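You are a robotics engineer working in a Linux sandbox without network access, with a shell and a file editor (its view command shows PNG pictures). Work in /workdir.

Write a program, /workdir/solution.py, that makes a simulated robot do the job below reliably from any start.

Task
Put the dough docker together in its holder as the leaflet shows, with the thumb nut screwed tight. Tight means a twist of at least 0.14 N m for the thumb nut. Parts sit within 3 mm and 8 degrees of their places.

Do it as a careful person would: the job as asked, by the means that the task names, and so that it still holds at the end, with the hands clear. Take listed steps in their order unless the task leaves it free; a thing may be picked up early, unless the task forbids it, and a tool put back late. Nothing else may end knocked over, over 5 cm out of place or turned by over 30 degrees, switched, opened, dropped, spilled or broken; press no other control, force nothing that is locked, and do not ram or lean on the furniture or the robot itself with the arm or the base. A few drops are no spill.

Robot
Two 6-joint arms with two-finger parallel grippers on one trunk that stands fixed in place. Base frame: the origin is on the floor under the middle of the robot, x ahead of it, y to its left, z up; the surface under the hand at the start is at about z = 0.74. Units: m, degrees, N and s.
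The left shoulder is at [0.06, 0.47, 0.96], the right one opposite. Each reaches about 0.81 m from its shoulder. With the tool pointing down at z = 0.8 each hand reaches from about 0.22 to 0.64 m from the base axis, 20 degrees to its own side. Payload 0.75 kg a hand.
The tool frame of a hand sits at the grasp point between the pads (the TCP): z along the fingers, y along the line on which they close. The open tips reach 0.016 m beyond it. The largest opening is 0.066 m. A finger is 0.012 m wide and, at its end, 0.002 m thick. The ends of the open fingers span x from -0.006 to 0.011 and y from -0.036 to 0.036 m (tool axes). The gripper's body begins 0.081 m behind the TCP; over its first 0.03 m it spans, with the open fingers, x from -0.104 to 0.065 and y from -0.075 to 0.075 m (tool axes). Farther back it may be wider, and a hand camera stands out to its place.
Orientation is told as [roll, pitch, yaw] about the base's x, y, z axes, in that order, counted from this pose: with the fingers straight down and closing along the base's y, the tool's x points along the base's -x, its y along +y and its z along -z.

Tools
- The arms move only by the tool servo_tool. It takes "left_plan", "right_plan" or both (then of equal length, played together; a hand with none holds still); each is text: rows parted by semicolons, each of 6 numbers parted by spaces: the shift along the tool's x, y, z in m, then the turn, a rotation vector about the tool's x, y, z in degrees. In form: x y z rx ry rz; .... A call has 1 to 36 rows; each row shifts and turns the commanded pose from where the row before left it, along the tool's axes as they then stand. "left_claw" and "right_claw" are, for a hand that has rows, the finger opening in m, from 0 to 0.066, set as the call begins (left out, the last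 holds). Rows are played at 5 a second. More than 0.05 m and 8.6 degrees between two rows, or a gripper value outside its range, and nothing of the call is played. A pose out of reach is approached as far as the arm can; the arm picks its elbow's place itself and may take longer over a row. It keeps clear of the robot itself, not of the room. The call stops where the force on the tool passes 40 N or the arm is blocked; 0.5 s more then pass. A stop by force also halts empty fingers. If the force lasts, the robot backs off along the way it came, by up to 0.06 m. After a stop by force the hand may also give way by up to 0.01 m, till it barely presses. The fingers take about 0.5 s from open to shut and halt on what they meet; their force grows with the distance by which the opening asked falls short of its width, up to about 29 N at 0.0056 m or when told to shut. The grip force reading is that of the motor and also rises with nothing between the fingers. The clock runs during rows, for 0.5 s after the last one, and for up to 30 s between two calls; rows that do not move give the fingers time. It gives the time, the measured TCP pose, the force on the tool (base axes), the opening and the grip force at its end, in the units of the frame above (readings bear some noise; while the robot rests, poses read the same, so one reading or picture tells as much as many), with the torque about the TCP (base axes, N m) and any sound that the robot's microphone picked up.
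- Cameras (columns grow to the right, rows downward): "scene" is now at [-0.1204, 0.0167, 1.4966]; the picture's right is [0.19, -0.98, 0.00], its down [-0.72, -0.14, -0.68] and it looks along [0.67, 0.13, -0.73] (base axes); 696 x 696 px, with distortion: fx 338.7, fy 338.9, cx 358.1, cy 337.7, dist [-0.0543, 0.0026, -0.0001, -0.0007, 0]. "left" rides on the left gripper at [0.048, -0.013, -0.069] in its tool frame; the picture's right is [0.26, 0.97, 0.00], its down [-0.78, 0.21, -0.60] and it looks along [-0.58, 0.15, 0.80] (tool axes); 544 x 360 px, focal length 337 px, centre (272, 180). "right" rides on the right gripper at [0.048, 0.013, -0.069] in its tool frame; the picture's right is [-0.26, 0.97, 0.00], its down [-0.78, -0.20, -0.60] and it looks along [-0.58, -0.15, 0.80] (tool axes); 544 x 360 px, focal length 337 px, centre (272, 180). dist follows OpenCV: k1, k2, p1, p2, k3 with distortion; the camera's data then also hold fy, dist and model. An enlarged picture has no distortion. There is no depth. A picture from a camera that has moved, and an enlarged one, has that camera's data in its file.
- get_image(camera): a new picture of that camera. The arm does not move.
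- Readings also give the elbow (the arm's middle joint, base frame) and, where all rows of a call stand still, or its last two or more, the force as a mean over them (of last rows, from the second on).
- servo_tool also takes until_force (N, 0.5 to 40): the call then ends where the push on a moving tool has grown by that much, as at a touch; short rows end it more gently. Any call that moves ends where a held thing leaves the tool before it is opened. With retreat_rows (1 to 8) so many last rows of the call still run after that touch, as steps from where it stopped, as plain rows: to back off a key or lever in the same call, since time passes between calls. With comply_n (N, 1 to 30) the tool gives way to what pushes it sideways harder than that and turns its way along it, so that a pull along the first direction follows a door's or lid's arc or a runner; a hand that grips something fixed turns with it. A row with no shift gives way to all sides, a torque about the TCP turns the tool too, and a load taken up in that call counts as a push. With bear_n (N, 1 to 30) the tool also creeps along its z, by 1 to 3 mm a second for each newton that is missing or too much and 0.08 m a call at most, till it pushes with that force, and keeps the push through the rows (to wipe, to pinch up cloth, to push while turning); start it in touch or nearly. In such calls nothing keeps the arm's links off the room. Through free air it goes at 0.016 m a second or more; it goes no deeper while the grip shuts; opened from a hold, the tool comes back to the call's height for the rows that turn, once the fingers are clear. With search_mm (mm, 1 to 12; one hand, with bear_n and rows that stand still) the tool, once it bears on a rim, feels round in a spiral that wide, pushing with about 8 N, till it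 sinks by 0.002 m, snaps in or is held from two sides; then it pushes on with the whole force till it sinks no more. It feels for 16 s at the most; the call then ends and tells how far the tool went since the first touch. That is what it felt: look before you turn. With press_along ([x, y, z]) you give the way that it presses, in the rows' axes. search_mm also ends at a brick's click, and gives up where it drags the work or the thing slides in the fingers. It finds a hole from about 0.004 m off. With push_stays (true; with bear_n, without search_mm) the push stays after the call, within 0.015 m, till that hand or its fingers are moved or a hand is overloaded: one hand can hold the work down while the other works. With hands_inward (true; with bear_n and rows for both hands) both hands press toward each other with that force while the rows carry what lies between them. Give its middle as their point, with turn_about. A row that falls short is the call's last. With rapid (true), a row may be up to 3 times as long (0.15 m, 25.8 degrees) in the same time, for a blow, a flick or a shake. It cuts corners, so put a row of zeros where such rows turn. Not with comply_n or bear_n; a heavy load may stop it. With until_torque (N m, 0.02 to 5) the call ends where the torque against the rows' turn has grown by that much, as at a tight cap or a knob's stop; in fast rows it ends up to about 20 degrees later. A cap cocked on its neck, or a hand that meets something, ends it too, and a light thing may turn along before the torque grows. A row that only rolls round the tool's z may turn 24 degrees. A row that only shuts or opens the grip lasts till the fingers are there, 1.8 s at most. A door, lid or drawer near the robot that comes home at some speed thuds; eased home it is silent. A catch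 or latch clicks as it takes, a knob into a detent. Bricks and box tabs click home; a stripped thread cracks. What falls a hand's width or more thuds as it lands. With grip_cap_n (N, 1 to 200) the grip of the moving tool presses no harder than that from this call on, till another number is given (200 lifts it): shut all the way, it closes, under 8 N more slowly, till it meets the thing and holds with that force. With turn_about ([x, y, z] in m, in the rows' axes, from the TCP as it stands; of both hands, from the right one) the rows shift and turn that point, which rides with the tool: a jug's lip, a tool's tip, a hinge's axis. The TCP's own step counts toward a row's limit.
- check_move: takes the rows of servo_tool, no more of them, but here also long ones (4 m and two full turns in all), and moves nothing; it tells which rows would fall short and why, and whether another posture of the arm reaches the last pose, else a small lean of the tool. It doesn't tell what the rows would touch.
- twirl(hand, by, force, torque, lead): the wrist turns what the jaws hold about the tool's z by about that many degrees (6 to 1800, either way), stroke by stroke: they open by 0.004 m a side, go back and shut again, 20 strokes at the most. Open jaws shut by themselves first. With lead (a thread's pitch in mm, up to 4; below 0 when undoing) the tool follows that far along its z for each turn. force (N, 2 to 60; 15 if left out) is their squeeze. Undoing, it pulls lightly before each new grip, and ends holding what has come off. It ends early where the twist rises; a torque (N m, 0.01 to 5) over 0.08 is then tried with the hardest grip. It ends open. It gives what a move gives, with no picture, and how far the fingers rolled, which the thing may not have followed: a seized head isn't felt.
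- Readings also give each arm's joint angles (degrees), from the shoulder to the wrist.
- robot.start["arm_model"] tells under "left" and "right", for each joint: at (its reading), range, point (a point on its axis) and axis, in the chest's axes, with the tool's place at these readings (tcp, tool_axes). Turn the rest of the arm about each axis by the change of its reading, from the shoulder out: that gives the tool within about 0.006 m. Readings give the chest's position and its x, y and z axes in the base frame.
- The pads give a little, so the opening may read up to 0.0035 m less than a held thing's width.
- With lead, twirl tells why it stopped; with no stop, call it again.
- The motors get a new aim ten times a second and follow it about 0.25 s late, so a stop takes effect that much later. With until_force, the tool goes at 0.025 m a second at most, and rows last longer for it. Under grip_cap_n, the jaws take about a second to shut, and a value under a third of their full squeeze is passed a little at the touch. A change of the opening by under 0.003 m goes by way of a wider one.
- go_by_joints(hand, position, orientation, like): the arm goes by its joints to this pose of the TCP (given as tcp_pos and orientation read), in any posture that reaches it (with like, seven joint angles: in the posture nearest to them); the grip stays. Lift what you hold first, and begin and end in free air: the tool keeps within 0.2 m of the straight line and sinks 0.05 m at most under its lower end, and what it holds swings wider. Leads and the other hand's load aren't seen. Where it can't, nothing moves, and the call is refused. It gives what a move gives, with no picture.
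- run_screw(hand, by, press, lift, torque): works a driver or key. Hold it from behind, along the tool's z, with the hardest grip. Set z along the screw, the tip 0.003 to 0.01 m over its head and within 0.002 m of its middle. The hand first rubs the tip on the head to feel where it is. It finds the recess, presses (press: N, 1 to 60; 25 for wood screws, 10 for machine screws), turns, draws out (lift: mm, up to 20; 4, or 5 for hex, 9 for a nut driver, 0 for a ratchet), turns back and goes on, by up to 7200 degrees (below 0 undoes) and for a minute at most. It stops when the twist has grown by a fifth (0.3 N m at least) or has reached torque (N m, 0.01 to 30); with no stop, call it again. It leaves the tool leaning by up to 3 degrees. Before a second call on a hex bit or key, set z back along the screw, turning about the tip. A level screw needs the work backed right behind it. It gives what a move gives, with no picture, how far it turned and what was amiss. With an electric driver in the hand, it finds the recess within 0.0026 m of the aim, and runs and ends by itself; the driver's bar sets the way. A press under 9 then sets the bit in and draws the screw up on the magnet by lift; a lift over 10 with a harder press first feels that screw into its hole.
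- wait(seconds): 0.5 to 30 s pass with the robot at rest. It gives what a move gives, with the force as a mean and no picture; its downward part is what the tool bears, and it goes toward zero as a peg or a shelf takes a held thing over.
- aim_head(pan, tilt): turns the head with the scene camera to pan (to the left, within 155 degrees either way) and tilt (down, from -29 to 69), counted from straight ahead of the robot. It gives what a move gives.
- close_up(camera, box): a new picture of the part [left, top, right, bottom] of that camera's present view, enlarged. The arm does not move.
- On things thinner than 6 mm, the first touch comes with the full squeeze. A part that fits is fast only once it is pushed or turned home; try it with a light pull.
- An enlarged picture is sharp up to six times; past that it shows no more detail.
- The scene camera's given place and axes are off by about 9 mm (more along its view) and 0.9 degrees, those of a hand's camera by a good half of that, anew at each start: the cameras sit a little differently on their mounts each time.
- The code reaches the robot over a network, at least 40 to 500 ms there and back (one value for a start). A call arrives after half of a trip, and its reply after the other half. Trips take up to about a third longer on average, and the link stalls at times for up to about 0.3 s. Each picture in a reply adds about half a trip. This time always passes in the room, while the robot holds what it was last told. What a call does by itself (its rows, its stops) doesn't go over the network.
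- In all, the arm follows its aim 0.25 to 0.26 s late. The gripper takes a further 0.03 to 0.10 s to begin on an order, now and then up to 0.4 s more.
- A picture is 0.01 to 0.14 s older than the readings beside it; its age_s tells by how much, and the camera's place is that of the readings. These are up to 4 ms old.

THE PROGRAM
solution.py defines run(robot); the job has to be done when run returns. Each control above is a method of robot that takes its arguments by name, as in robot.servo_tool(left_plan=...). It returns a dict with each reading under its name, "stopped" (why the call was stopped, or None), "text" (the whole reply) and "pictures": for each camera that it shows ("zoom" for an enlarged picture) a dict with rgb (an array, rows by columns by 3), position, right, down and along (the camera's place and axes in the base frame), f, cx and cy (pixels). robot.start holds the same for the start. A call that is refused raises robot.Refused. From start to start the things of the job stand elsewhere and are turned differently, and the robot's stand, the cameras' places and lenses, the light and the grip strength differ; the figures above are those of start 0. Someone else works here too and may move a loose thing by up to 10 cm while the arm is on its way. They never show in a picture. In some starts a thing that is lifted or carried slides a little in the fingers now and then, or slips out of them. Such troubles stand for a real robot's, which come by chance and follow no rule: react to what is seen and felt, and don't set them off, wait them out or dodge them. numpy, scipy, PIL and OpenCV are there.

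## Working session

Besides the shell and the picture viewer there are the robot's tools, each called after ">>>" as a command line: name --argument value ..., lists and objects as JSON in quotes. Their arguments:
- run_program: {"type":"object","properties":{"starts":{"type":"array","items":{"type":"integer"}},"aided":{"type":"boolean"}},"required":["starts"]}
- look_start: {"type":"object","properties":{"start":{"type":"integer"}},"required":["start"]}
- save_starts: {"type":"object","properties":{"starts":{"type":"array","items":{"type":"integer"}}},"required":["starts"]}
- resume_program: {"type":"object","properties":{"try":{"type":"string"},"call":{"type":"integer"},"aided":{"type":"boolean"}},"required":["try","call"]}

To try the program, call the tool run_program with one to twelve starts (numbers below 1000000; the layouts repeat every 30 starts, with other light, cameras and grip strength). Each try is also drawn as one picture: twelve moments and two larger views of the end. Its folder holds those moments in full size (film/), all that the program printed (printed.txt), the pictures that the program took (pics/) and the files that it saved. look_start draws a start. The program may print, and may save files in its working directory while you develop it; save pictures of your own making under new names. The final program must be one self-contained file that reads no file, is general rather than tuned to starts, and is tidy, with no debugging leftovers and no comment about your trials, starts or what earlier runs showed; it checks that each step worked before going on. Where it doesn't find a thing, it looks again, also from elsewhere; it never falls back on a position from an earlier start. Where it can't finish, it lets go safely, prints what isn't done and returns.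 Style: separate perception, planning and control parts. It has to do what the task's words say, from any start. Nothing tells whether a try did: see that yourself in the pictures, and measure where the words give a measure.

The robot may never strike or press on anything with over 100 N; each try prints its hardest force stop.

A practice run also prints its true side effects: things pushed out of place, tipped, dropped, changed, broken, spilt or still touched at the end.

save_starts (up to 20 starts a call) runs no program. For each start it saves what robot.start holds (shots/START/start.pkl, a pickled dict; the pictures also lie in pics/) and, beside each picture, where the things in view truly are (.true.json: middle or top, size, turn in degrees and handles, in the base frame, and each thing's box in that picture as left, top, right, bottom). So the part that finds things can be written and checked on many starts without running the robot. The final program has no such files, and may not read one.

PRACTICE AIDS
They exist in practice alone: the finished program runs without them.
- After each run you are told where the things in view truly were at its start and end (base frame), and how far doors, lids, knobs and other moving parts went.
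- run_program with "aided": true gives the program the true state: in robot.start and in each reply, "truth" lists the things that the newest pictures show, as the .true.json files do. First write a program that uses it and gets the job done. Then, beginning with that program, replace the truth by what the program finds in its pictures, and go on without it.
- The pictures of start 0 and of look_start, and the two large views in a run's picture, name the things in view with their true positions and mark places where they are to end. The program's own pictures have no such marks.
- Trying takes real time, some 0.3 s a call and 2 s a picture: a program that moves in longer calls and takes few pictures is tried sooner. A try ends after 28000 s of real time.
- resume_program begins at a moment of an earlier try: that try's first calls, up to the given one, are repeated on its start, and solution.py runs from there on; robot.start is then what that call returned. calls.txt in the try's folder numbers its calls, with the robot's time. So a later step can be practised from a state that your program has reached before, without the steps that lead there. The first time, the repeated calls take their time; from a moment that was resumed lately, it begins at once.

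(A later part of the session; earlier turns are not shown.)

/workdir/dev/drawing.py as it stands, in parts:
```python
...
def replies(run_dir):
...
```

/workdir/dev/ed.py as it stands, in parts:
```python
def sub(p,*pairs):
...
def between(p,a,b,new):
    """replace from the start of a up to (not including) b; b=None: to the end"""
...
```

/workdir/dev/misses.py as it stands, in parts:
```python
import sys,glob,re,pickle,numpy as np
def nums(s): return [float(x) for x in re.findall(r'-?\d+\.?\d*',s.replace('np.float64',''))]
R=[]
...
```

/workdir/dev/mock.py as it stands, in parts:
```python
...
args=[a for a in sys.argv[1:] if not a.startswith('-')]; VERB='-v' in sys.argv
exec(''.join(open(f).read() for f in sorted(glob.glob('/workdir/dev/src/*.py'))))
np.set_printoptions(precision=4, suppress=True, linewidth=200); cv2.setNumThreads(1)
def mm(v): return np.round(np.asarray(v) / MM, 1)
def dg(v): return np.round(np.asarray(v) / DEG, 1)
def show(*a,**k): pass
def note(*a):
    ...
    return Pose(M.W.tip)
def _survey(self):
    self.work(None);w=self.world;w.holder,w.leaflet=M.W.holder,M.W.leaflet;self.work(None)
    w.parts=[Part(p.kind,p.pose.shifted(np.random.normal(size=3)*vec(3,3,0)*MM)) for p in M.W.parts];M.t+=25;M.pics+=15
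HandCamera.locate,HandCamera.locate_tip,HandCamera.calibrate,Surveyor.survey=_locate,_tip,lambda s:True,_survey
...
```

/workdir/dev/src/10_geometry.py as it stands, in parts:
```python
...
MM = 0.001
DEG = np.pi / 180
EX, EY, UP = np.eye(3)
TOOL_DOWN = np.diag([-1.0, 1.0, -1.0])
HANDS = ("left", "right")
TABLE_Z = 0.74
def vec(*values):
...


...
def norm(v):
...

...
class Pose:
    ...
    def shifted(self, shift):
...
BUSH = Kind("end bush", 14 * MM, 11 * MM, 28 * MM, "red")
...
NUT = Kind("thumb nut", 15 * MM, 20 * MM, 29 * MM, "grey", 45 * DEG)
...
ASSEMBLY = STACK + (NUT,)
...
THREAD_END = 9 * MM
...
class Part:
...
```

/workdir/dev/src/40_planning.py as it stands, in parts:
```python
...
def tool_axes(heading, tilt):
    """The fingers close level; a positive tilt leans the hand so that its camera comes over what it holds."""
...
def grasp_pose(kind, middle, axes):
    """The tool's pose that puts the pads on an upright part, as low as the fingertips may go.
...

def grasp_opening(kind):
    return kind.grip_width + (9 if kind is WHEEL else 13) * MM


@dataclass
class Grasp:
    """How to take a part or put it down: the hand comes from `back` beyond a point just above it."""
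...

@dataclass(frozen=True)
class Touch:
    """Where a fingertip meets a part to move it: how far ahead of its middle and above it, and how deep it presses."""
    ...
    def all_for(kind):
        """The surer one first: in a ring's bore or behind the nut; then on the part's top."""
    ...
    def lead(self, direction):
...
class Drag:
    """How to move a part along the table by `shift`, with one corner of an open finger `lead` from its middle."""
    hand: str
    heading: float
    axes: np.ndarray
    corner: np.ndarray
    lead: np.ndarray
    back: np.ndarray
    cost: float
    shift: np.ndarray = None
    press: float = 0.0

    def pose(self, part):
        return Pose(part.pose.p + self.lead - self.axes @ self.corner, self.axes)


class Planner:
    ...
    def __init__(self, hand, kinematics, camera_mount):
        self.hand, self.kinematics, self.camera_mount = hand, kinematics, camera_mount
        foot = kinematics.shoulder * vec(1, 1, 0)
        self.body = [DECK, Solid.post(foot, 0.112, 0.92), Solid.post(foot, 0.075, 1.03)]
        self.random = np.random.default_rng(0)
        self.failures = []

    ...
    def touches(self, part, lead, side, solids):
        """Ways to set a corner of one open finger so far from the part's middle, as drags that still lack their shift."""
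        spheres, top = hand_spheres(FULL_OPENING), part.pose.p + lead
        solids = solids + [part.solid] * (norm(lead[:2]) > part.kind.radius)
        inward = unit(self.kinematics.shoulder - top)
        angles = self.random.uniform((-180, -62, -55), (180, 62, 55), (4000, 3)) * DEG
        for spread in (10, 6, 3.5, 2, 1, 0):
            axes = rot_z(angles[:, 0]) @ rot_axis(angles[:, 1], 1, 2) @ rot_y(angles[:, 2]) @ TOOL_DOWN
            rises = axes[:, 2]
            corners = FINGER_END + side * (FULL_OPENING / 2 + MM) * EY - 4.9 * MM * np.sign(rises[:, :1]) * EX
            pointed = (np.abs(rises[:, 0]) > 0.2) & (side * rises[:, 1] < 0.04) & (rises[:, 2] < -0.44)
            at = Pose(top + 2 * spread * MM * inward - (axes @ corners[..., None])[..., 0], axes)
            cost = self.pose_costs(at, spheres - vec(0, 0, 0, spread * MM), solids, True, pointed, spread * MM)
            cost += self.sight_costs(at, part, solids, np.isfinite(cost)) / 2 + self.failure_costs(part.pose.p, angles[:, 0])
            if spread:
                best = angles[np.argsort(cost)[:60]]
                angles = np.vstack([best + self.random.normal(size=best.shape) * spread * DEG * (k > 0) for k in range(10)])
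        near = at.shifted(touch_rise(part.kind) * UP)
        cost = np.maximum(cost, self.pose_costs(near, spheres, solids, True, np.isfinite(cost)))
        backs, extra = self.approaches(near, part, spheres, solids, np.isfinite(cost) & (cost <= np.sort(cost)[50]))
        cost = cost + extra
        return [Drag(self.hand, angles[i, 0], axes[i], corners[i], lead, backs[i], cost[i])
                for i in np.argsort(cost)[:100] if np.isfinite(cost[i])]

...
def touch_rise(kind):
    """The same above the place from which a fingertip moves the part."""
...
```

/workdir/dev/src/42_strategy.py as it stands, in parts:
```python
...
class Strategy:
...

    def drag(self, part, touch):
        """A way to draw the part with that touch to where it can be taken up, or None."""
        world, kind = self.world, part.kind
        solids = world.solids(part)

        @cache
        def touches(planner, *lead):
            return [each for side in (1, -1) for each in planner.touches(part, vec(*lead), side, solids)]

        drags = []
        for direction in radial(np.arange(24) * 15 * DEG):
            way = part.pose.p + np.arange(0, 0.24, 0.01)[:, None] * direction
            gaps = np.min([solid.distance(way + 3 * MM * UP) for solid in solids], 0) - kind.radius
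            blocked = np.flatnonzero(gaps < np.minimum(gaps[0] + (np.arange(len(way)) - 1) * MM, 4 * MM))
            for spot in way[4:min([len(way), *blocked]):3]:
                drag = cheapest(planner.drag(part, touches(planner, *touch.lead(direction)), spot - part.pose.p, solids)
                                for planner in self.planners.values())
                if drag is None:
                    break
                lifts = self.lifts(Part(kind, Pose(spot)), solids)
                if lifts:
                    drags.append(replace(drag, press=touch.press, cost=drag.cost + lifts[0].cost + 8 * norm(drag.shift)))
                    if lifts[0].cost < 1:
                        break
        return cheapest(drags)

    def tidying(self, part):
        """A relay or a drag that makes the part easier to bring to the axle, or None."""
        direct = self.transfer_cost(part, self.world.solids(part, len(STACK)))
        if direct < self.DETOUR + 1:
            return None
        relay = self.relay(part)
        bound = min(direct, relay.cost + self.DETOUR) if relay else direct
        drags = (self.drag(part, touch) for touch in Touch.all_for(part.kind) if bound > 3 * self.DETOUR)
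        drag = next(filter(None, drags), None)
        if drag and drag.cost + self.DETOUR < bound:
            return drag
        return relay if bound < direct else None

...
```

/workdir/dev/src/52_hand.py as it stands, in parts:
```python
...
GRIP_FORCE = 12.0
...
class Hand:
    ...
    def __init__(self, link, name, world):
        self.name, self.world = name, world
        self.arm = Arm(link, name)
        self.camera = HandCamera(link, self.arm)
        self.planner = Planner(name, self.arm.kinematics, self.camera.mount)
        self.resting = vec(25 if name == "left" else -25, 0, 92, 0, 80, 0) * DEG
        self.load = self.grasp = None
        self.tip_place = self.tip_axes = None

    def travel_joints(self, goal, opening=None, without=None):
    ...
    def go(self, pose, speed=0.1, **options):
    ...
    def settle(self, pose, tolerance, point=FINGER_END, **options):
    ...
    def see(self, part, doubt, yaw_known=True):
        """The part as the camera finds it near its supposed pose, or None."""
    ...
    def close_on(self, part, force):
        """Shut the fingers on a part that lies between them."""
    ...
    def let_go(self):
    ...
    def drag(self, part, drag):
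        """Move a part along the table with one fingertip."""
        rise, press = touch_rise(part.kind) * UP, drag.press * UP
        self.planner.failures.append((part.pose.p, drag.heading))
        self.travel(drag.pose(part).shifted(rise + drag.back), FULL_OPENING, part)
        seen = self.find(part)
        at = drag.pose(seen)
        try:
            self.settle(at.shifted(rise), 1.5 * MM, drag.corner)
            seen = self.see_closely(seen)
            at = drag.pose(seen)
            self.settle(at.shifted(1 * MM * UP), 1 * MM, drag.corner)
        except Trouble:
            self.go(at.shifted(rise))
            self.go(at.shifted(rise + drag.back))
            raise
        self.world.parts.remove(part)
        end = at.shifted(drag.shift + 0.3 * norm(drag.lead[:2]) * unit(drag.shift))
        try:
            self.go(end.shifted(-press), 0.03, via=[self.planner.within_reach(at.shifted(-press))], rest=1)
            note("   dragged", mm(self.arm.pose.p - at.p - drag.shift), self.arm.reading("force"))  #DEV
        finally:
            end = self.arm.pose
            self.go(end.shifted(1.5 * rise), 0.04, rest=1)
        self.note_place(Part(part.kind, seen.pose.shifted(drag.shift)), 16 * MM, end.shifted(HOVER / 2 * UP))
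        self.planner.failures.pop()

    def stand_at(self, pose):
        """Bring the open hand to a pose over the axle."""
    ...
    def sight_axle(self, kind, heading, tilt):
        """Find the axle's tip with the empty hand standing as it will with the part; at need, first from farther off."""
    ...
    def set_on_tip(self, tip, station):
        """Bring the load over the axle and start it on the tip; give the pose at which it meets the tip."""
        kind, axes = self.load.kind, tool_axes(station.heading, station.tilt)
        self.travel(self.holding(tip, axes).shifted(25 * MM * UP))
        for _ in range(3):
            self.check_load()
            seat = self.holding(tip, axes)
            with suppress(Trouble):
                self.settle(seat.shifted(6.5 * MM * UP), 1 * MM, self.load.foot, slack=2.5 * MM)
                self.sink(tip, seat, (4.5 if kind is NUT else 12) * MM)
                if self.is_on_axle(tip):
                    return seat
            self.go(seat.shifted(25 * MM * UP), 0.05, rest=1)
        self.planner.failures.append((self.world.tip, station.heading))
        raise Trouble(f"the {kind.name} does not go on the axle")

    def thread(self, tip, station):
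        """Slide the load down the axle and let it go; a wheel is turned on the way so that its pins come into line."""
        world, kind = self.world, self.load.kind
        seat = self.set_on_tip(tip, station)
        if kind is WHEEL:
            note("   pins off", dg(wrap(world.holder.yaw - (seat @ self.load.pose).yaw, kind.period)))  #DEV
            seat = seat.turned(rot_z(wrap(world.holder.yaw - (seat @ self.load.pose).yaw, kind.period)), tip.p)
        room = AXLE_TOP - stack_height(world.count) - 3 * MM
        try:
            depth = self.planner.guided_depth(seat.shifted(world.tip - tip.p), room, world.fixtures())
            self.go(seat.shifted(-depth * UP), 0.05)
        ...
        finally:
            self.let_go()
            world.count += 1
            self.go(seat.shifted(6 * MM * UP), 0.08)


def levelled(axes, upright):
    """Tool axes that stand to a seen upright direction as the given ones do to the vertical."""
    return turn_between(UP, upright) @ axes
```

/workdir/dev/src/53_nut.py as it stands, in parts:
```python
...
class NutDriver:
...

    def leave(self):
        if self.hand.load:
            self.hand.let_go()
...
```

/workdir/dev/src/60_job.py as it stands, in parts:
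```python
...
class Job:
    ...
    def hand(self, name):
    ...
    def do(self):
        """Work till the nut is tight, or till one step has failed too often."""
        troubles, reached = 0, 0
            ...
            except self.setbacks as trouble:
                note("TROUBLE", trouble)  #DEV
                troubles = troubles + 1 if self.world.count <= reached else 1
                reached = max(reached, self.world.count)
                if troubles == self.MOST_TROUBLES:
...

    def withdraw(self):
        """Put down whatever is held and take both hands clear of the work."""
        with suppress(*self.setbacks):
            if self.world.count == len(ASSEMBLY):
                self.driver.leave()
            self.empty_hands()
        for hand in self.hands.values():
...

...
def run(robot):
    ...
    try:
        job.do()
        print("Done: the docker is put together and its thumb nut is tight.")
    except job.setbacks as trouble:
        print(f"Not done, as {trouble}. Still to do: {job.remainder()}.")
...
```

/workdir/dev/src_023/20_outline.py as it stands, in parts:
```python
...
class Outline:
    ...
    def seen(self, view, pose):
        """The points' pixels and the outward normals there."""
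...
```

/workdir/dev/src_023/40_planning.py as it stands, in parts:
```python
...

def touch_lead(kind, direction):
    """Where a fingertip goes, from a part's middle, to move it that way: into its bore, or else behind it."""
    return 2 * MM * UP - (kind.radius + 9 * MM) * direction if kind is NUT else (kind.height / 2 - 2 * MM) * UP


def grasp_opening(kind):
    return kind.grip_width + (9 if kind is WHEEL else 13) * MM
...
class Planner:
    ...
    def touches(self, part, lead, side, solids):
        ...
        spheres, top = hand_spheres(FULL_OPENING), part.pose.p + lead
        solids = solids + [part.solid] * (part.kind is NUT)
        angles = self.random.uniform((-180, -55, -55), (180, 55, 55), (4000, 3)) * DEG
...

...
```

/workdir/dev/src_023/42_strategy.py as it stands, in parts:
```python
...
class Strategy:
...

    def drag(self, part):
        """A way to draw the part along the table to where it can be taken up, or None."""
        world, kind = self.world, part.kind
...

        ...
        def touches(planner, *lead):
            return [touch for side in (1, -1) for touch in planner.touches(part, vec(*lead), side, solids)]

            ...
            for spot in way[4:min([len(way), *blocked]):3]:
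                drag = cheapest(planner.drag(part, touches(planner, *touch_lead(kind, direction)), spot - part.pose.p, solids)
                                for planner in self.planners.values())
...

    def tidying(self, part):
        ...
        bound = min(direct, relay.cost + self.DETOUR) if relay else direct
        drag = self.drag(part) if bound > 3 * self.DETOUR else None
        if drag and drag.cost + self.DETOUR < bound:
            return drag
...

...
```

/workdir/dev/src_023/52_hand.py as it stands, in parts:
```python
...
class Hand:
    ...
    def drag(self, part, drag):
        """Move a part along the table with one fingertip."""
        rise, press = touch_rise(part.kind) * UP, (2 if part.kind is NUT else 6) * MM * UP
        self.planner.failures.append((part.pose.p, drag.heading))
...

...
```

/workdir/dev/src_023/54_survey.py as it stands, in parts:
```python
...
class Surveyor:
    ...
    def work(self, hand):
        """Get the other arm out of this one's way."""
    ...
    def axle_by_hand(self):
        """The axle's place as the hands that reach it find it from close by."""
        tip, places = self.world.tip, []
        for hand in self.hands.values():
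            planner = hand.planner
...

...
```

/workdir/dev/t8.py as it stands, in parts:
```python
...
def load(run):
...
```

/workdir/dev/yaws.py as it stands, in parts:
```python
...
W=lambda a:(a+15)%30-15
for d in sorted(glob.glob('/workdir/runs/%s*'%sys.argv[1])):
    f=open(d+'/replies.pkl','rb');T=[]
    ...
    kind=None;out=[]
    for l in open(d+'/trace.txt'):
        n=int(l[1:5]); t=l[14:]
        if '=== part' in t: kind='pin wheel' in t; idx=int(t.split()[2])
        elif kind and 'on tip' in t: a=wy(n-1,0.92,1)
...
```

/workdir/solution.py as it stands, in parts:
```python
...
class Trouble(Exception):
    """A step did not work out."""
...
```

```bash
cd /workdir; cat > /tmp/e.py <<'E'
exec(open('/workdir/dev/ed.py').read())
between('40_planning.py','@dataclass(frozen=True)\nclass Touch:','@dataclass\nclass Drag:','')
sub('40_planning.py',('''def grasp_opening(kind):''','''def touch_lead(kind, direction):
    """Where a fingertip goes, from a part's middle, to move it that way: into its bore, or else behind it."""
    return 2 * MM * UP - (kind.radius + 9 * MM) * direction if kind is NUT else (kind.height / 2 - 2 * MM) * UP


def grasp_opening(kind):'''),('''    shift: np.ndarray = None
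    press: float = 0.0
''','''    shift: np.ndarray = None
'''),('(norm(lead[:2]) > part.kind.radius)','(part.kind is NUT)'))
sub('42_strategy.py',('''    def drag(self, part, touch):
        """A way to draw the part with that touch to where it can be taken up, or None."""''','''    def drag(self, part):
        """A way to draw the part along the table to where it can be taken up, or None."""'''),
('[each for side in (1, -1) for each in','[touch for side in (1, -1) for touch in'),
('*touch.lead(direction))','*touch_lead(kind, direction))'),('press=touch.press, ',''),
('''        drags = (self.drag(part, touch) for touch in Touch.all_for(part.kind) if bound > 3 * self.DETOUR)
        drag = next(filter(None, drags), None)
''','''        drag = self.drag(part) if bound > 3 * self.DETOUR else None
'''))
sub('52_hand.py',('''touch_rise(part.kind) * UP, drag.press * UP''','''touch_rise(part.kind) * UP, (2 if part.kind is NUT else 6) * MM * UP'''))
E
python3 /tmp/e.py; dev/build.sh ""; cat > dev/tries.py <<'E'
"""tries.py RUN-prefix: per insertion one token: tries, fit support at depth"""
import sys,glob,re,numpy as np
def nums(s): return [float(x) for x in re.findall(r'-?\d+\.?\d*',s.replace('np.float64',''))]
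for d in sorted(glob.glob('/workdir/runs/%s*'%sys.argv[1])):
    out=[];fit=0;prev=''
    for l in open(d+'/trace.txt'):
        t=l[14:].strip()
        if t.startswith('=== part'): out.append(' %s:'%t.split()[2])
        if t.startswith('INJECT'): out.append('!')
        if t.startswith('fit'): fit=nums(t)[0]
        if t.startswith('on tip'): out.append('.')
        if t.startswith('fit') and prev.startswith('on tip'): out.append('%d'%(fit*100))
        if t.startswith('on axle'):
            v=nums(t);out.append('' if v[0]>7 and v[1]<5 else 'x(%.0f)'%v[0])
        if t.startswith('pins off'): out.append('[%.0f]'%nums(t)[0])
        prev=t
    print(d[-7:],''.join(out))
E
python3 dev/tries.py 024; python3 dev/yaws.py 024; python3 dev/misses.py 024 | grep nut; python3 dev/nuts.py 024 | cut -c1-220
```

```text
start34  0:..92 1:!.x(2)..64[1] 2:!.x(4).x(5)..x(6) 2:..98 3:!.x(3).....x(2).x(3) 3:..64[-0] 4:!.x(2).x(0)..x(5) 4:..93 5:!..80[-0] 6:..83 7:..75[1] 8:..86 9:..74[0] 10:..83 11:...72[0] 12:!..x(2).x(2).x(2) 12:..85 13:...
start44  0:..86 1:!.x(1).x(1).x(1) 1:..81[-0] 2:!.x(3).x(2).x(3) 2:..83 3:!.x(1).x(2).x(3) 3:..68[-0] 4:!.x(3).x(4).x(4) 4:..85 5:!.x(3)..72[0] 6:..94 7:..72[-1] 8:..95 9:..77[1] 10:..93 11:..76[0] 12:!.x(2).x(2).x(2) 12:..92 13:.
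start45  0:..82 1:!..x(1)..x(2)..x(1) 1:..64[1] 2:!.x(4)..x(4).x(4) 2:..95 3:!..x(1).x(1).x(1) 3:..x(3)...70[-0] 4:!.x(2)..x(1).x(2) 4:..89 5:!..x(4) 5:..69[1] 6:..81 7: 7:...68[2] 8:...84 9:..63[0] 10:.x(2)..80 11:..73[0] 12:!..x(4)..x(4)...x(5) 12:..81 13:....
start62  0:..86 1:!..x(3)..x(2)..x(3) 1:..67[1] 2:!..88 3:!.x(2).x(2).x(2) 3:..77[-1] 4:!.x(3).x(4).x(1) 4:..81 5:!..x(4) 5:..61[-0] 6:..85 7:..66[-0] 8:..90 9:..62[0] 10:..86 11:..73[-0] 12:!.x(5).x(4).x(2) 12:..76 13:.
start34 -3>-2>1>2  -4>-4>3>5  2>2>-1>0  1>3>3>3  1>2>2>3  2>2>2>6
start44 1>1>0>4  2>1>-1>2  1>1>0>3  1>0>3>5  0>1>1>3  1>1>1>2
start45 -3>-3>-3>-3  -1>-2>0>1  -4>-3>0>0  -4>-3>-1>0  -3>-3>-2>-2  -3>-3>-2>-2
start62 -1>-1>2>2  0>-1>-4>-4  -1>-1>0>1  -1>-1>-2>-1  -2>-1>-1>4  -1>-1>-1>0
0 18 nut
18 22 nut
22 26 nut
26 32 nut
32 45 nut | n   3 p50 1.6 p90 2.0 max  2.1 | n   3 p50 2.2 p90 3.3 max  3.6 | n   1 p50 1.6 p90 1.6 max  1.6
45 70 nut | n  52 p50 1.3 p90 2.3 max  7.0 | n  21 p50 2.0 p90 2.8 max  6.5 | n  17 p50 1.9 p90 2.9 max  4.0
70 100 nut | n  27 p50 1.3 p90 1.7 max  3.1 | n   4 p50 1.3 p90 1.7 max  1.7 | n   1 p50 0.9 p90 0.9 max  0.9
100 170 nut | n   4 p50 1.3 p90 1.9 max  2.1 | n   1 p50 1.1 p90 1.1 max  1.1 | n   1 p50 1.0 p90 1.0 max  1.0
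start34 strokes 25 turns 5.95 free 0.06 sd 0.03 max 0.12 depth 1.4 7.5 maxmiss 4.0
      [0.01, 0.16, 0.29] [0.0, -0.02, 0.19, 0.25, 0.23, 0.41] slip [0.7, -3.3, -0.2]
start44 strokes 13 turns 6.12 free 0.04 sd 0.02 max 0.09 depth 2.5 9.0 maxmiss 1.5
      [0.12, 0.13, 0.24] [0.0, -0.07, -0.13, 0.11, 0.23, 0.28, 0.26, 0.33] slip [3.1, 3.8, 10.2]
start45 strokes 25 turns 6.08 free 0.06 sd 0.03 max 0.12 depth 1.8 8.2 maxmiss 3.4
      [0.01, 0.03, 0.19] [-0.06, 0.01, 0.01, 0.19, 0.21, 0.21, 0.24, 0.28, 0.26, 0.27, 0.51] slip [0.8, -0.1, 2.6]
start62 strokes 14 turns 6.24 free 0.06 sd 0.02 max 0.12 depth 2.8 9.0 maxmiss 3.7
      [0.05, 0.08, 0.22] [0.03, -0.04, 0.0, 0.21, 0.26, 0.23, 0.28, 0.3] slip [9.8, 2.6, 10.1]
```

```bash
cd /workdir; cat > /tmp/s.py <<'E'
import sys,glob,re,numpy as np
R={}
for d in sorted(glob.glob('/workdir/runs/02[24]*')):
    prev='';held=False
    for l in open(d+'/trace.txt'):
        t=l[14:].strip()
        if t.startswith('grip'): held='nut' not in t or not any('nut depth' in x for x in [last])if 0 else True
        if t.startswith(('down','lower','TROUBLE','turn')): held=False
        if t.startswith('fit') and held:
            k=' '.join(t.split()[1:3]);g=eval(t[t.index('{'):]);R.setdefault((k,prev.startswith('on tip') and '024' in d),[]).append((float(t.split()[3]),g,d[-11:],l[1:5]))
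        prev=t
for k,v in sorted(R.items()):
    print(k,len(v),np.percentile([x[0] for x in v],[0,5,20,50]).round(2),{g:round(np.mean([x[1][g] for x in v if g in x[1]]),2) for g in v[0][1]})
    print('    ',[(x[0],x[2],x[3]) for x in v if x[0]<.58])
E
python3 /tmp/s.py | sed 's/np.float64//g' | cut -c1-330; awk '$2>=511 && $2<=545' runs/024_start62/trace.txt | grep -v miss | sed 's/np.float64//g; s/array//g; s/   */ /g'| cut -c1-150
```

```text
('end bush', False) 43 [0.83 0.89 0.93 0.98] {'rim': (0.98), 'exit': (0.87), 'bore': (0.99)}
     []
('end bush', True) 8 [0.76 0.78 0.81 0.86] {'bore': (0.93), 'exit': (0.44), 'rim': (0.91)}
     []
('pin wheel', False) 127 [0.49 0.63 0.68 0.72] {'rim': (0.61), 'exit': (0.93), 'bore': (0.89), 'pins': (0.68)}
     [(0.52, '022_start11', ' 405'), (0.49, '/022_start7', ' 451')]
('pin wheel', True) 24 [0.61 0.62 0.64 0.71] {'pins': (0.72), 'bore': (0.89), 'exit': (0.41), 'rim': (0.65)}
     []
('thumb nut', False) 21 [0.71 0.73 0.76 0.78] {'rim': (0.65), 'foot': (0.96)}
     []
('wheel spacer', False) 109 [0.76 0.86 0.92 0.98] {'rim': (0.98), 'exit': (0.79), 'bore': (1.0), 'foot': (1.0)}
     []
('wheel spacer', True) 20 [0.8  0.81 0.83 0.86] {'bore': (0.91), 'exit': (0.38), 'rim': (0.98)}
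     []
[ 513 835.7] on tip [ 0.9 -0.4 -1.2] [0.6, -1.1, 6.8]
[ 514 837.0] on tip [ 2.3 -0.3 -4.3] [-0.9, -0.6, 13.4]
[ 514 837.0] on axle 4.3 2.4
[ 516 838.6] fit pin wheel 0.75 (([-1.4, -0.3, 0.9]), ([21.2, 4.7]), (-3.0)) {'bore': 0.94, 'rim': 0.53, 'exit': 0.92, 'pins': 0.83}
[ 517 838.6] fit pin wheel 0.68 (([-1.3, -0.5, 0.5]), ([17.7, 4.1]), (-2.1)) {'bore': 0.91, 'rim': 0.52, 'exit': 0.38, 'pins': 0.77}
[ 517 838.6] TROUBLE the pin wheel has slipped
[ 521 851.2] lower 6.0 [-0.4 0.3 5.9] [0.7, -1.1, 0.5]
[ 522 852.2] lower 3.5 [0.5 0. 4.7] [2.4, -0.1, 7.6]
[ 526 856.4] fit pin wheel 0.8 (([-3.4, -2.9, -6.8]), ([-0.1, -1.7]), (10.7)) {'bore': 1.0, 'rim': 0.79, 'exit': 1.0, 'pins': 0.72}
[ 527 858.4] === part 5 pin wheel [590.6 268.2 746. ] left heading 90.0 tilt 20.0 station 194.5 0.0 cost 0.1
[ 530 867.2] tip 0.85 (([453.7, 167.4, 934.2]), ([0.1, 0.3, 0.6]), ([ 1.3, -0.1])) {'flanks': 0.96, 'face': 0.94, 'cone': 0.66}
[ 531 867.2] fit wheel spacer 1.0 (([ 1.1, 0.6, -0.7]), ([1.7, 0.3]), (0.0)) {'bore': 1.0, 'rim': 1.0}
[ 531 867.2] stack 5 0.7
[ 531 867.2] axle [453.9 167.2 933.8] [ 0.9 -0.3] q [-44.7 32.2 70.8 18.6 67.4 115. ]
[ 534 877.9] fit pin wheel 0.93 (([-0.8, 1.1, -1.1]), ([ 1.5, -1.7]), (14.1)) {'bore': 1.0, 'rim': 0.94, 'exit': 0.92, 'pins': 0.91}
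[ 534 877.9] squared 90.0 0.9
[ 537 881.2] fit pin wheel 0.83 (([-1.5, 1.4, -0.3]), ([ 1.6, -1.4]), (14.0)) {'bore': 1.0, 'rim': 0.85, 'exit': 1.0, 'pins': 0.73}
[ 541 885.3] deeper 1.5 [ 2.8 0.6 -0.5] [-6.8, 2.0, 2.2]
[ 542 886.3] deeper 3.0 [ 2.9 0.1 -0.8] [7.7, -1.7, 0.3]
[ 543 887.3] deeper 4.5 [ 2.5 -0. -1.1] [8.3, -1.0, 9.2]
[ 544 889.1] grip pin wheel 32.0 22.1 [4.9, -0.9, 9.4]
```

```bash
cd /workdir; cat > dev/drops.py <<'E'
import pickle,glob,re,sys,numpy as np
for d in sorted(sum([glob.glob('/workdir/runs/%s*'%a) for a in sys.argv[1:]],[])):
    L=open(d+'/trace.txt').readlines()
    if not any('left the tool' in l for l in L): continue
    f=open(d+'/replies.pkl','rb');E=[]
    while True:
        try: e=pickle.load(f)
        except EOFError: break
        if not isinstance(e[2],str): e[2].pop('pictures',None)
        E.append(e)
    for l in L:
        n=int(l[1:5]);t=l[14:].strip()
        if t.startswith('grip'): g=n;name=' '.join(t.split()[1:3])
        if t.startswith('STOP') and 'left the tool' in t:
            h='left' if 'left_plan' in E[n][1] else 'right';p0=np.array(E[g][2][h+'_tcp_pos']);p=np.array(E[n][2][h+'_tcp_pos'])
            after=None
            for e in E[n+1:n+40]:
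                c=[x for x in (e[2].get('truth') or [] if isinstance(e[2],dict) else []) if x['name']==name and np.hypot(*(x['centre'][:2]-p[:2]))<.07]
                if c: after=min(c,key=lambda x:np.hypot(*(x['centre'][:2]-p[:2])));break
            print(d[-11:],name,'call +%d'%(n-g),t[8:24],'dt %.1f'%(E[n][2]['time']-E[g][2]['time']),'moved',np.round((p-p0)*1000),'lands',after and (np.round((after['centre']-p)*1000)[:2],after['centre'][2],after['tilt']))
E
python3 dev/drops.py 01[67] 02; sed -n '/^def spot_parts/,$p' dev/src/26_survey.py
```

```text
/017_start0 pin wheel call +3 pped in row 23 ( dt 7.7 moved [129. -46. 219.] lands (array([32., -6.]), 0.86, 1)
017_start14 thumb nut call +1 pped in row 22 ( dt 5.0 moved [-5.  7. 14.] lands (array([ 1., -4.]), 0.934, 0)
017_start14 thumb nut call +2 pped in row 29 ( dt 14.6 moved [ 1.  7. 15.] lands (array([-2., -3.]), 0.934, 0)
020_start12 wheel spacer call +22 pped in row 1 (l dt 42.8 moved [108.  86.  -2.] lands None
/020_start3 pin wheel call +3 pped in row 1 (l dt 3.8 moved [-0. -0. 58.] lands (array([-7.,  3.]), 0.746, 0)
/020_start3 pin wheel call +2 pped in row 3 (l dt 3.4 moved [-2.  2. 56.] lands (array([ 2., 11.]), 0.746, 0)
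/020_start4 pin wheel call +3 pped in row 17 ( dt 6.4 moved [-22.   8. 284.] lands (array([  7., -62.]), 0.746, 0)
/020_start4 pin wheel call +10 pped in row 5 (l dt 23.0 moved [-17. -79. 187.] lands (array([ 1., -4.]), 0.795, 1)
/022_start7 pin wheel call +2 pped in row 3 (l dt 2.4 moved [-2. -1. 34.] lands (array([9., 4.]), 0.746, 0)
024_start45 pin wheel call +2 pped in row 4 (l dt 3.4 moved [-1.  3. 63.] lands (array([-17., -21.]), 0.746, 0)
def spot_parts(view, solids):
    """The parts that a view shows on the table where the solids do not hide them, each with its fit's support."""
    chart, spotted = Chart(view, MM, 8 * MM), []
    for kind in KINDS:
        shape = part_shape(kind)

        def fitter(pose):
            return fit_outline([view], shape, kind.channel, pose, vec(6 * MM, 6 * MM, 8 * MM, 0.04, 0.04, 0.15),
                               vec(2, 1.5, 1, 1) * MM, hidden=behind_fingers, tolerance=0.5 * MM)

        for guesses in chart.candidates(kind):
            if not in_sight(view, guesses[0].p[None], solids)[0]:
                continue
            guesses = [on_table(view, guess, kind.height / 2) for guess in guesses]
            fit = best_fit(slide_outline(view, shape, kind.channel, guesses, 8 * MM, 0.7 * MM, behind_fingers), fitter, 0.8, 3)
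            if fit.support > RECOGNISED:
                spotted.append((fit.support, Part(kind, on_table(view, fit.pose, kind.height / 2))))
    return spotted


def distinct(spotted):
    """The parts, the best seen first, without those that were spotted twice."""
    parts = []
    for _, part in sorted(spotted, key=lambda item: -item[0]):
        if all(norm(part.pose.p - other.pose.p) > 18 * MM for other in parts):
            parts.append(part)
    return parts
```

```bash
cd /workdir; awk '$2>=676 && $2<=691' runs/024_start45/trace.txt | sed 's/np.float64//g; s/array//g; s/   */ /g'| cut -c1-150; grep -B14 "left the tool" runs/022_start7/trace.txt | head -15 | sed 's/np.float64//g; s/array//g; s/   */ /g'| cut -c1-150; cat > /tmp/g.py <<'E'
import glob,re,numpy as np
def nums(s): return [float(x) for x in re.findall(r'-?\d+\.?\d*',s.replace('np.float64',''))]
R=[]
for d in sorted(glob.glob('/workdir/runs/02[24]*')):
    for l in open(d+'/trace.txt'):
        t=l[14:].strip()
        if t.startswith('miss'): z=nums(t)[2];fz=nums(t)[5]
        if t.startswith('deeper'): z=nums(t)[3];fz=nums(t)[6]
        if t.startswith('grip pin'): R.append((z,fz,*nums(t)[:2],nums(t)[4]))
R=np.array(R);print(len(R));print(np.percentile(R,[0,5,25,50,75,95,100],axis=0).round(1))
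E
python3 /tmp/g.py
```

```text
[ 678 1199.1] tip 0.85 (([506.2, 78.4, 929.5]), ([-1. , 2.2, -2.3]), ([ 2.9, -0.6])) {'face': 0.81, 'cone': 0.75, 'flanks': 1.0}
[ 679 1199.1] fit wheel spacer 1.0 (([ 0.2, -0.2, 0.8]), ([3.4, 0.2]), (0.0)) {'rim': 1.0}
[ 679 1199.1] stack 7 -0.8
[ 679 1199.1] axle [507. 78.4 929.8] [ 2.9 -0.3] q [-44.7 49.3 43.3 10.2 70.6 148. ]
[ 682 1210.1] fit pin wheel 0.85 (([-4.3, 0.7, -0.1]), ([ 3.6, -1.1]), (4.9)) {'exit': 0.85, 'rim': 0.89, 'bore': 0.88, 'pins': 0.8}
[ 682 1210.1] squared 80.0 0.1
[ 683 1212.2] miss [ 0.2 0.2 -0.2] F [-5.6, 1.5, 0.5]
[ 684 1212.2] fit pin wheel 0.76 (([-1.4, 1.3, 0.7]), ([ 5. , -1.1]), (5.2)) {'exit': 0.93, 'rim': 0.72, 'bore': 1.0, 'pins': 0.68}
[ 685 1213.5] miss [ 0.1 -0.3 -0.4] F [-6.7, 2.7, 2.0]
[ 686 1214.5] deeper 1.5 [ 1.1 -0.8 -0.4] [-1.3, -0.6, 2.3]
[ 687 1215.5] deeper 3.0 [ 1.3 -0.7 -0.8] [3.9, 0.2, 8.1]
[ 688 1217.6] grip pin wheel 32.3 18.6 [3.2, -2.4, 9.2]
[ 690 1221.0] STOP stopped in row 4 (left hand): the held thing left the tool; the commanded pose is now the measured one F [-0.3, -0.7, 0.3] T [-0.03
[ 690 1221.0] TROUBLE the left arm fell short: stopped in row 4 (left hand): the held thing left the tool; the commanded pose is now the measured one
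[ 159 294.4] down [ 1. -0.7 -69. ] [1.7, 0.0, 1.1] 19.6
[ 163 307.6] === part 5 pin wheel [330.1 276. 746. ] left heading 240.0 tilt 25.0 station 105.5 0.0 cost 0.1
[ 166 314.2] tip 0.88 (([443.6, 18.3, 939.8]), ([-1.9, -0.6, 5. ]), ([ 5.4, -0.9])) {'face': 1.0, 'flanks': 1.0, 'cone': 0.66}
[ 168 315.6] tip 0.8 (([443.4, 17.9, 941. ]), ([-0.2, -0.4, 1.2]), ([ 4.4, -0.3])) {'face': 1.0, 'flanks': 1.0, 'cone': 0.44}
[ 169 315.6] fit wheel spacer 0.85 (([ 5.8, -7.1, -2. ]), ([ 4.5, -0.2]), (0.0)) {'rim': 1.0, 'bore': 0.56}
[ 169 315.6] stack 5 1.9
[ 169 315.6] axle [443.7 18.8 940. ] [1.7 3. ] q [ -45.5 44.2 51.2 -13.1 62.9 -147. ]
[ 172 325.6] fit pin wheel 0.88 (([-6.7, -0.8, -5.5]), ([0. , 3.2]), (7.2)) {'rim': 0.96, 'bore': 1.0, 'pins': 0.78}
[ 172 325.6] squared 262.0 -0.2
[ 173 327.8] miss [-0.2 -0.8 -0.7] F [-2.5, 2.0, 1.8]
[ 174 327.8] fit pin wheel 0.74 (([ 3. , -1.7, 0.4]), ([0.6, 3.4]), (7.7)) {'exit': 0.69, 'rim': 0.82, 'bore': 0.97, 'pins': 0.59}
[ 175 329.1] miss [1. 0.2 0.6] F [-2.6, 1.8, 2.2]
[ 176 330.1] miss [ 1. 0. -0.1] F [2.5, -1.6, 8.0]
[ 177 332.2] grip pin wheel 32.2 17.2 [-0.2, -2.6, 15.3]
[ 179 334.6] STOP stopped in row 3 (left hand): the held thing left the tool; the commanded pose is now the measured one F [-0.2, 0.4, 1.3] T [0.12, 0
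111
[[-2.7  4.3 32.  16.2  2.1]
 [-2.1  5.2 32.  17.   5.8]
 [-1.2  6.3 32.2 17.6  8.5]
 [-0.6  7.9 32.3 18.4 10.3]
 [-0.  10.  32.5 19.  13.1]
 [ 1.2 14.4 33.6 21.9 16.9]
 [ 2.6 18.1 35.  22.3 19. ]]
```

```bash
cd /workdir; ls -l --time-style=full-iso runs/024_start45/ runs/024_start62 | cut -c30-; ls -l --time-style=full-iso runs/022_start*/trace.txt | cut -c30-| head -3; df -h /workdir | tail -1; du -sh runs
```

```text
7909 1970-01-01 00:00:00.000000000 +0000 calls.txt
4096 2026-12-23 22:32:08.032613162 +0000 film
3170 1970-01-01 00:00:00.000000000 +0000 film.png
0480 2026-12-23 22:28:41.267700311 +0000 pics
   5 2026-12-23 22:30:39.608617133 +0000 printed.txt
2935 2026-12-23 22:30:44.324616921 +0000 replies.pkl
4522 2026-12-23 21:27:32.138244549 +0000 solution.py
5369 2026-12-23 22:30:25.013596893 +0000 trace.txt



2187 1970-01-01 00:00:00.000000000 +0000 calls.txt
4096 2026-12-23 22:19:49.776646316 +0000 film
4195 1970-01-01 00:00:00.000000000 +0000 film.png
0480 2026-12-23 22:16:15.657165833 +0000 pics
   5 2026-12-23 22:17:42.328652040 +0000 printed.txt
3360 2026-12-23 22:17:46.848651837 +0000 replies.pkl
4522 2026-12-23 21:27:31.982819861 +0000 solution.py
1902 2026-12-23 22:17:32.724652471 +0000 trace.txt
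3 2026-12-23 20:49:42.617198990 +0000 runs/022_start10/trace.txt
7 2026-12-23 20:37:05.074590094 +0000 runs/022_start11/trace.txt
6 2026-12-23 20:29:11.116944451 +0000 runs/022_start13/trace.txt
/dev/vda        252G  5.0G   77G   7% /
3.4G	runs
```

View /workdir/runs/024_start45/film.png

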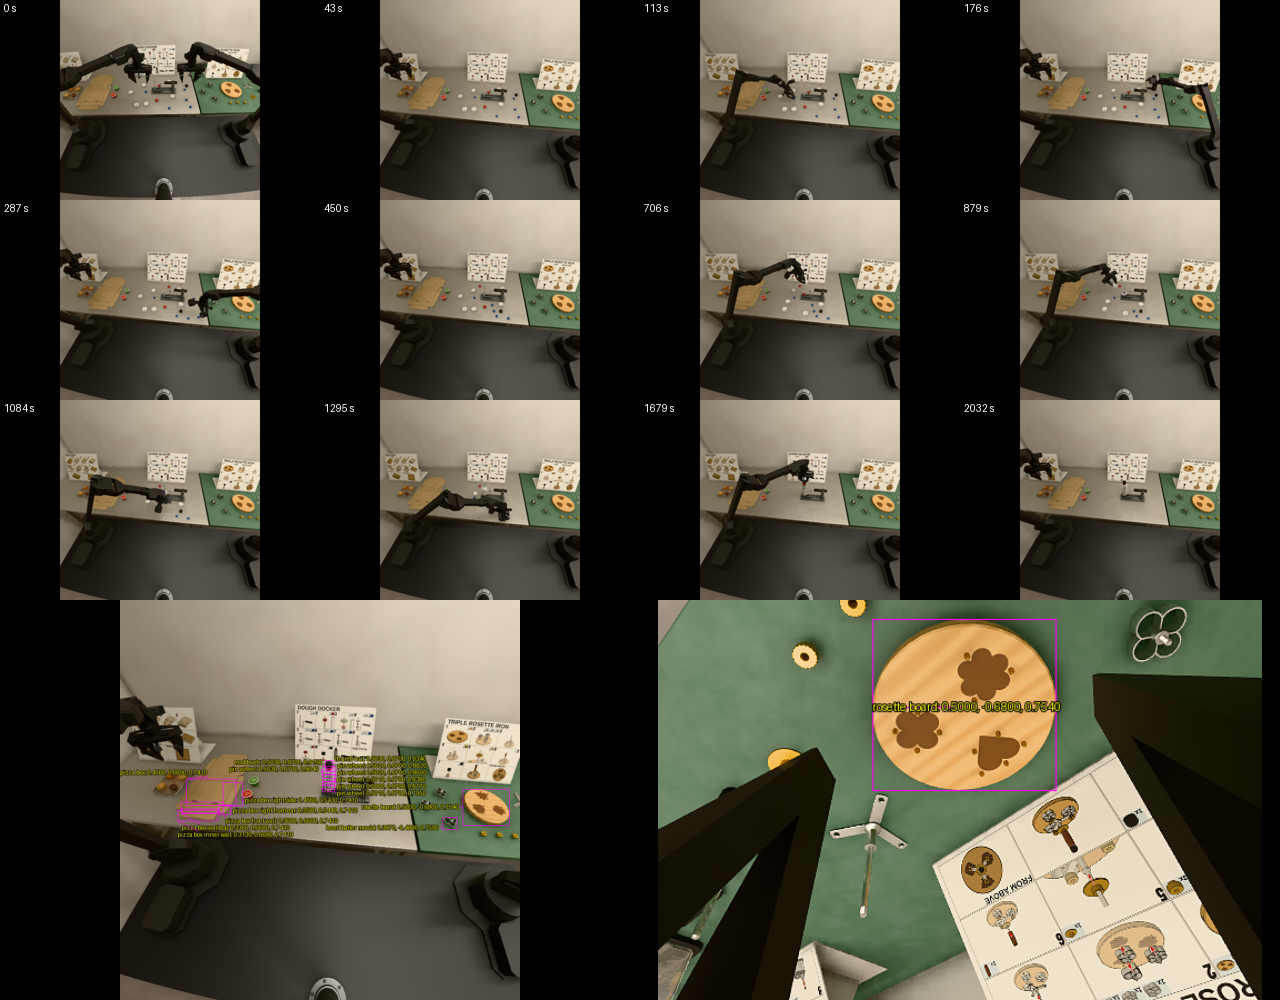

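```bash
cd /workdir; ls runs/024_start45/film; head -3 runs/024_start45/calls.txt | cut -c1-200; cat > dev/ends.py <<'E'
"""ends.py RUN-prefix: frame and nut at the first and last sighting"""
import pickle,glob,sys,numpy as np
for d in sorted(glob.glob('/workdir/runs/%s*'%sys.argv[1])):
    f=open(d+'/replies.pkl','rb');F=[];N=[];n=-1
    while True:
        try: e=pickle.load(f)
        except EOFError: break
        n+=1
        for t in (e[2].get('truth') or []) if isinstance(e[2],dict) else []:
            if 'frame' in t['name']: F.append((n,t))
            if t['name']=='thumb nut' and t['centre'][2]>.92: N.append((n,t))
    o=np.array(F[0][1]['centre']);ax=o+[0,.096,0]
    print(d[-7:],'frame',F[-1][0],np.round((F[-1][1]['centre']-o)*1000),F[-1][1]['yaw'],F[-1][1]['tilt'],'nut',' '.join('%d,%d'%tuple(np.round((t['centre']-ax)*1000)[:2]) for n,t in N[::max(len(N)//8,1)]+N[-1:]))
E
python3 dev/ends.py 024; python3 dev/ends.py 022
```

```text
00_0s.png
01_43s.png
02_113s.png
03_176s.png
04_287s.png
05_450s.png
06_706s.png
07_879s.png
08_1084s.png
09_1295s.png
10_1679s.png
11_2032s.png
1 1.3 s go_by_joints
2 1.4 s get_image
3 6.6 s servo_tool
start34 frame 1003 [0. 0. 0.] -91.0 1 nut 4,0 3,0 4,0 4,0 3,0 4,0 4,0 3,0 3,0 3,0
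start44 frame 948 [0. 0. 0.] -91.0 1 nut 5,0 2,0 3,1 4,1 1,1 2,1 3,1 3,1 3,0
start45 frame 1203 [1. 0. 0.] -90.0 1 nut 8,1 3,0 3,0 4,0 4,0 3,0 3,0 2,0 4,0 3,0
start62 frame 974 [0. 0. 0.] -91.0 1 nut 2,2 4,-1 4,-1 4,0 4,-1 4,-1 4,-1 4,0 3,0 3,0
start10 frame 704 [0. 0. 0.] -90.0 0 nut -1,-1 -3,0 -2,-1 -3,-1 -4,-1 -3,0 -3,-1 -2,0 1,0
start11 frame 638 [-1. -1.  0.] -89.0 1 nut -5,-1 -4,0 -4,-1 -3,0 -4,0 -4,0 -4,-1 -4,-1 -4,-1 -3,-1
start13 frame 748 [0. 0. 0.] -90.0 0 nut 
start15 frame 901 [1. 0. 0.] -91.0 1 nut 5,0 4,0 5,-1 1,0 2,0 4,0 2,1 3,0 4,-1 4,0
start16 frame 638 [-1. -1.  0.] -90.0 1 nut -2,-1 -2,0 -2,0 -1,0 -3,0 -3,0 0,0 -3,-1 -3,-1 -3,-1
start17 frame 731 [ 1. -1.  0.] -91.0 1 nut 4,1 3,-1 4,-1 4,-1 3,-1 3,-1 3,-1 3,0 3,-1 3,-1
start18 frame 588 [-1. -1.  0.] -90.0 1 nut -4,0 -4,0 -3,-1 -4,-1 -4,0 -3,-1 -4,0 -4,0 -3,0 -2,-1
start19 frame 673 [0. 0. 0.] -91.0 1 nut 3,5 0,0 1,1 4,1 3,2 4,1 4,0 4,0 2,1 3,0
start30 frame 664 [-1.  0.  0.] -90.0 1 nut -4,-3 -1,1 -2,0 -3,0 -2,0 -3,1 -2,1 -3,1 -2,0 -2,0
start32 frame 406 [1. 0. 0.] -91.0 1 nut 
_start4 frame 662 [-1.  0.  0.] -89.0 1 nut -5,-4 -2,0 -2,0 -4,-1 0,0 0,0 -3,0 -2,-1 -3,-1 -3,-1
_start7 frame 832 [ 0. -1.  0.] -90.0 0 nut 0,-1 2,-1 4,0 3,0 4,0 4,0 4,0 2,-1 2,-1 2,-1
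```

```bash
cd /workdir; cat > /tmp/e.py <<'E'
exec(open('/workdir/dev/ed.py').read())
sub('52_hand.py',('''        self.tip_place = self.tip_axes = None
''','''        self.tip_place = self.tip_axes = self.first_sight = None
'''),('''            self.go(seat.shifted(6 * MM * UP), 0.08)
''','''            self.go(seat.shifted(6 * MM * UP), 0.08)

    def straighten(self):
        """The frame has play in its holder. Draw it upright by the nut, to where the bare tip was first seen."""
        station, tip = self.first_sight
        home = Part(NUT, tip.shifted((NUT.height / 2 - THREAD_END) * UP))
        at = grasp_pose(NUT, home.pose.p, tool_axes(station.heading, station.tilt))
        self.stand_at(at.shifted(12 * MM * UP))
        for _ in range(4):
            nut = self.see(home, 7 * MM, yaw_known=False)
            note("   lean", nut and mm(nut.pose.p - home.pose.p))  #DEV
            if nut is None or norm((nut.pose.p - home.pose.p)[:2]) < 1.3 * MM:
                return
            self.settle(at.shifted((nut.pose.p - home.pose.p) * LEVEL), 1.5 * MM, opening=grasp_opening(NUT), slack=2 * MM)
            self.close_on(nut, GRIP_FORCE)
            shift = (home.pose.p - self.arm.pose.out(self.load.pose.p)) * LEVEL
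            self.settle(self.arm.pose.shifted(shift), 0.8 * MM, self.load.pose.p, slack=2 * MM)
            self.let_go()

    def leave_nut(self):
        if self.load:
            self.let_go()
        self.go(self.arm.pose.shifted(20 * MM * UP), 0.06)
'''))
sub('10_geometry.py',('EX, EY, UP = np.eye(3)\n','EX, EY, UP = np.eye(3)\nLEVEL = EX + EY\n'))
between('53_nut.py','\n    def leave(self):',None,'')
sub('54_survey.py',('''            with suppress(Trouble):
                places += [self.work(hand).sight_axle(BUSH, station.heading, station.tilt).p] if station else []
        if not places:
            raise Trouble("no hand finds the axle")
        return np.mean(places, 0)
''','''            if station:
                with suppress(Trouble):
                    hand.first_sight = station, self.work(hand).sight_axle(BUSH, station.heading, station.tilt)
        places = [hand.first_sight[1].p for hand in self.hands.values() if hand.first_sight]
        if not places:
            raise Trouble("no hand finds the axle")
        return np.mean(places, 0)
'''),('''        tip, places = self.world.tip, []
''','''        tip = self.world.tip
'''))
sub('60_job.py',('''                note("TROUBLE", trouble)  #DEV
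''','''                note("TROUBLE", trouble)  #DEV
                print(f"Setback with {self.world.count} parts on: {trouble}.")
'''),('''    def withdraw(self):
        """Put down whatever is held and take both hands clear of the work."""
        with suppress(*self.setbacks):
            if self.world.count == len(ASSEMBLY):
                self.driver.leave()
''','''    def straighten(self):
        """Have a hand that saw the bare axle set the frame upright again."""
        hands = [hand for hand in self.hands.values() if hand.first_sight]
        with suppress(*self.setbacks):
            self.hands[self.last_hand].leave_nut()
            self.hand(min(hands, key=lambda hand: hand.first_sight[0].cost).name).straighten()

    def withdraw(self):
        """Put down whatever is held and take both hands clear of the work."""
        with suppress(*self.setbacks):
            if self.world.count == len(ASSEMBLY):
                self.hands[self.last_hand].leave_nut()
'''),('''        job.do()
''','''        job.do()
        job.straighten()
'''))
import re
for f in ('40_planning.py','52_hand.py'):
    p='/workdir/dev/src/'+f;s=open(p).read();s=s.replace('* vec(1, 1, 0)','* LEVEL');open(p,'w').write(s)
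p='/workdir/dev/src/20_outline.py';s=open(p).read();s=s.replace('* vec(1, 1, 0)','* LEVEL');open(p,'w').write(s)
E
python3 /tmp/e.py
cat > dev/final.sh <<'E'
#!/bin/bash
# final.sh : clean build into solution.py
cd /workdir
cat dev/src/*.py | grep -v '#DEV$' > solution.py
python3 -m py_compile solution.py && ! grep -n 'note(\|show(\| mm(\| dg(\|DEV' solution.py
wc -l solution.py
E
chmod +x dev/final.sh; dev/final.sh; python3 -m pyflakes solution.py 2>&1 | head; awk 'length>135' solution.py | wc -l
sed -i 's/^def _survey(self):/def _survey(self):\n    first=self.world.holder is None/; s/^    w.parts=\[Part(p.kind,p.pose.shifted(np.random/    if first: self.axle_by_hand();self.work(None)\n&/' dev/mock.py; python3 dev/mock.py 0 -v | tail -12 | cut -c1-150; python3 dev/mock.py 15 17
```

```text
2421 solution.py
python3.13: No module named pyflakes
3
[ 433 1028.4]    nut depth 9.0 slip -0.0
[ 434 1029.6]    miss [ 0.   0.1 -0. ] F [0, 0, 0]
[ 435 1031.4]    grip thumb nut 28.0 0.1 [0, 0, 0]
[ 436 1032.6]    turn -0.0 F [0, 0, 0] T [0, 0, 0.0] w 28.0 lag [ 0.2 -0.2  0.3 -0.2 -0.5 -0.2]
[ 437 1033.8]    turn -5.8 F [0, 0, 0] T [0, 0, 0.35] w 28.0 lag [-0.2 -2.3  0.3  0.2 -0.5  0.2]
[ 439 1037.2]    nut depth 9.0 slip 0.0
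[ 440 1038.4]    miss [-0.   0.1 -0.4] F [0, 0, 0]
[ 441 1040.2]    grip thumb nut 28.0 0.1 [0, 0, 0]
[ 442 1041.2]    turn -0.0 F [0, 0, 0] T [0, 0, 0.35] w 28.0 lag [-0.2 -2.3  0.2  0.2 -0.4  0.2]
[ 446 1050.6]    lean [0. 0. 0.]
Done: the docker is put together and its thumb nut is tight.
0 stack 14 turns 6.0 calls 448 pics 130 sim 1057 cpu 16 least room 4.6
Done: the docker is put together and its thumb nut is tight.
15 stack 14 turns 6.0 calls 594 pics 152 sim 1372 cpu 23 least room 4.6
Done: the docker is put together and its thumb nut is tight.
17 stack 14 turns 6.0 calls 523 pics 136 sim 1236 cpu 18 least room 2.5
```

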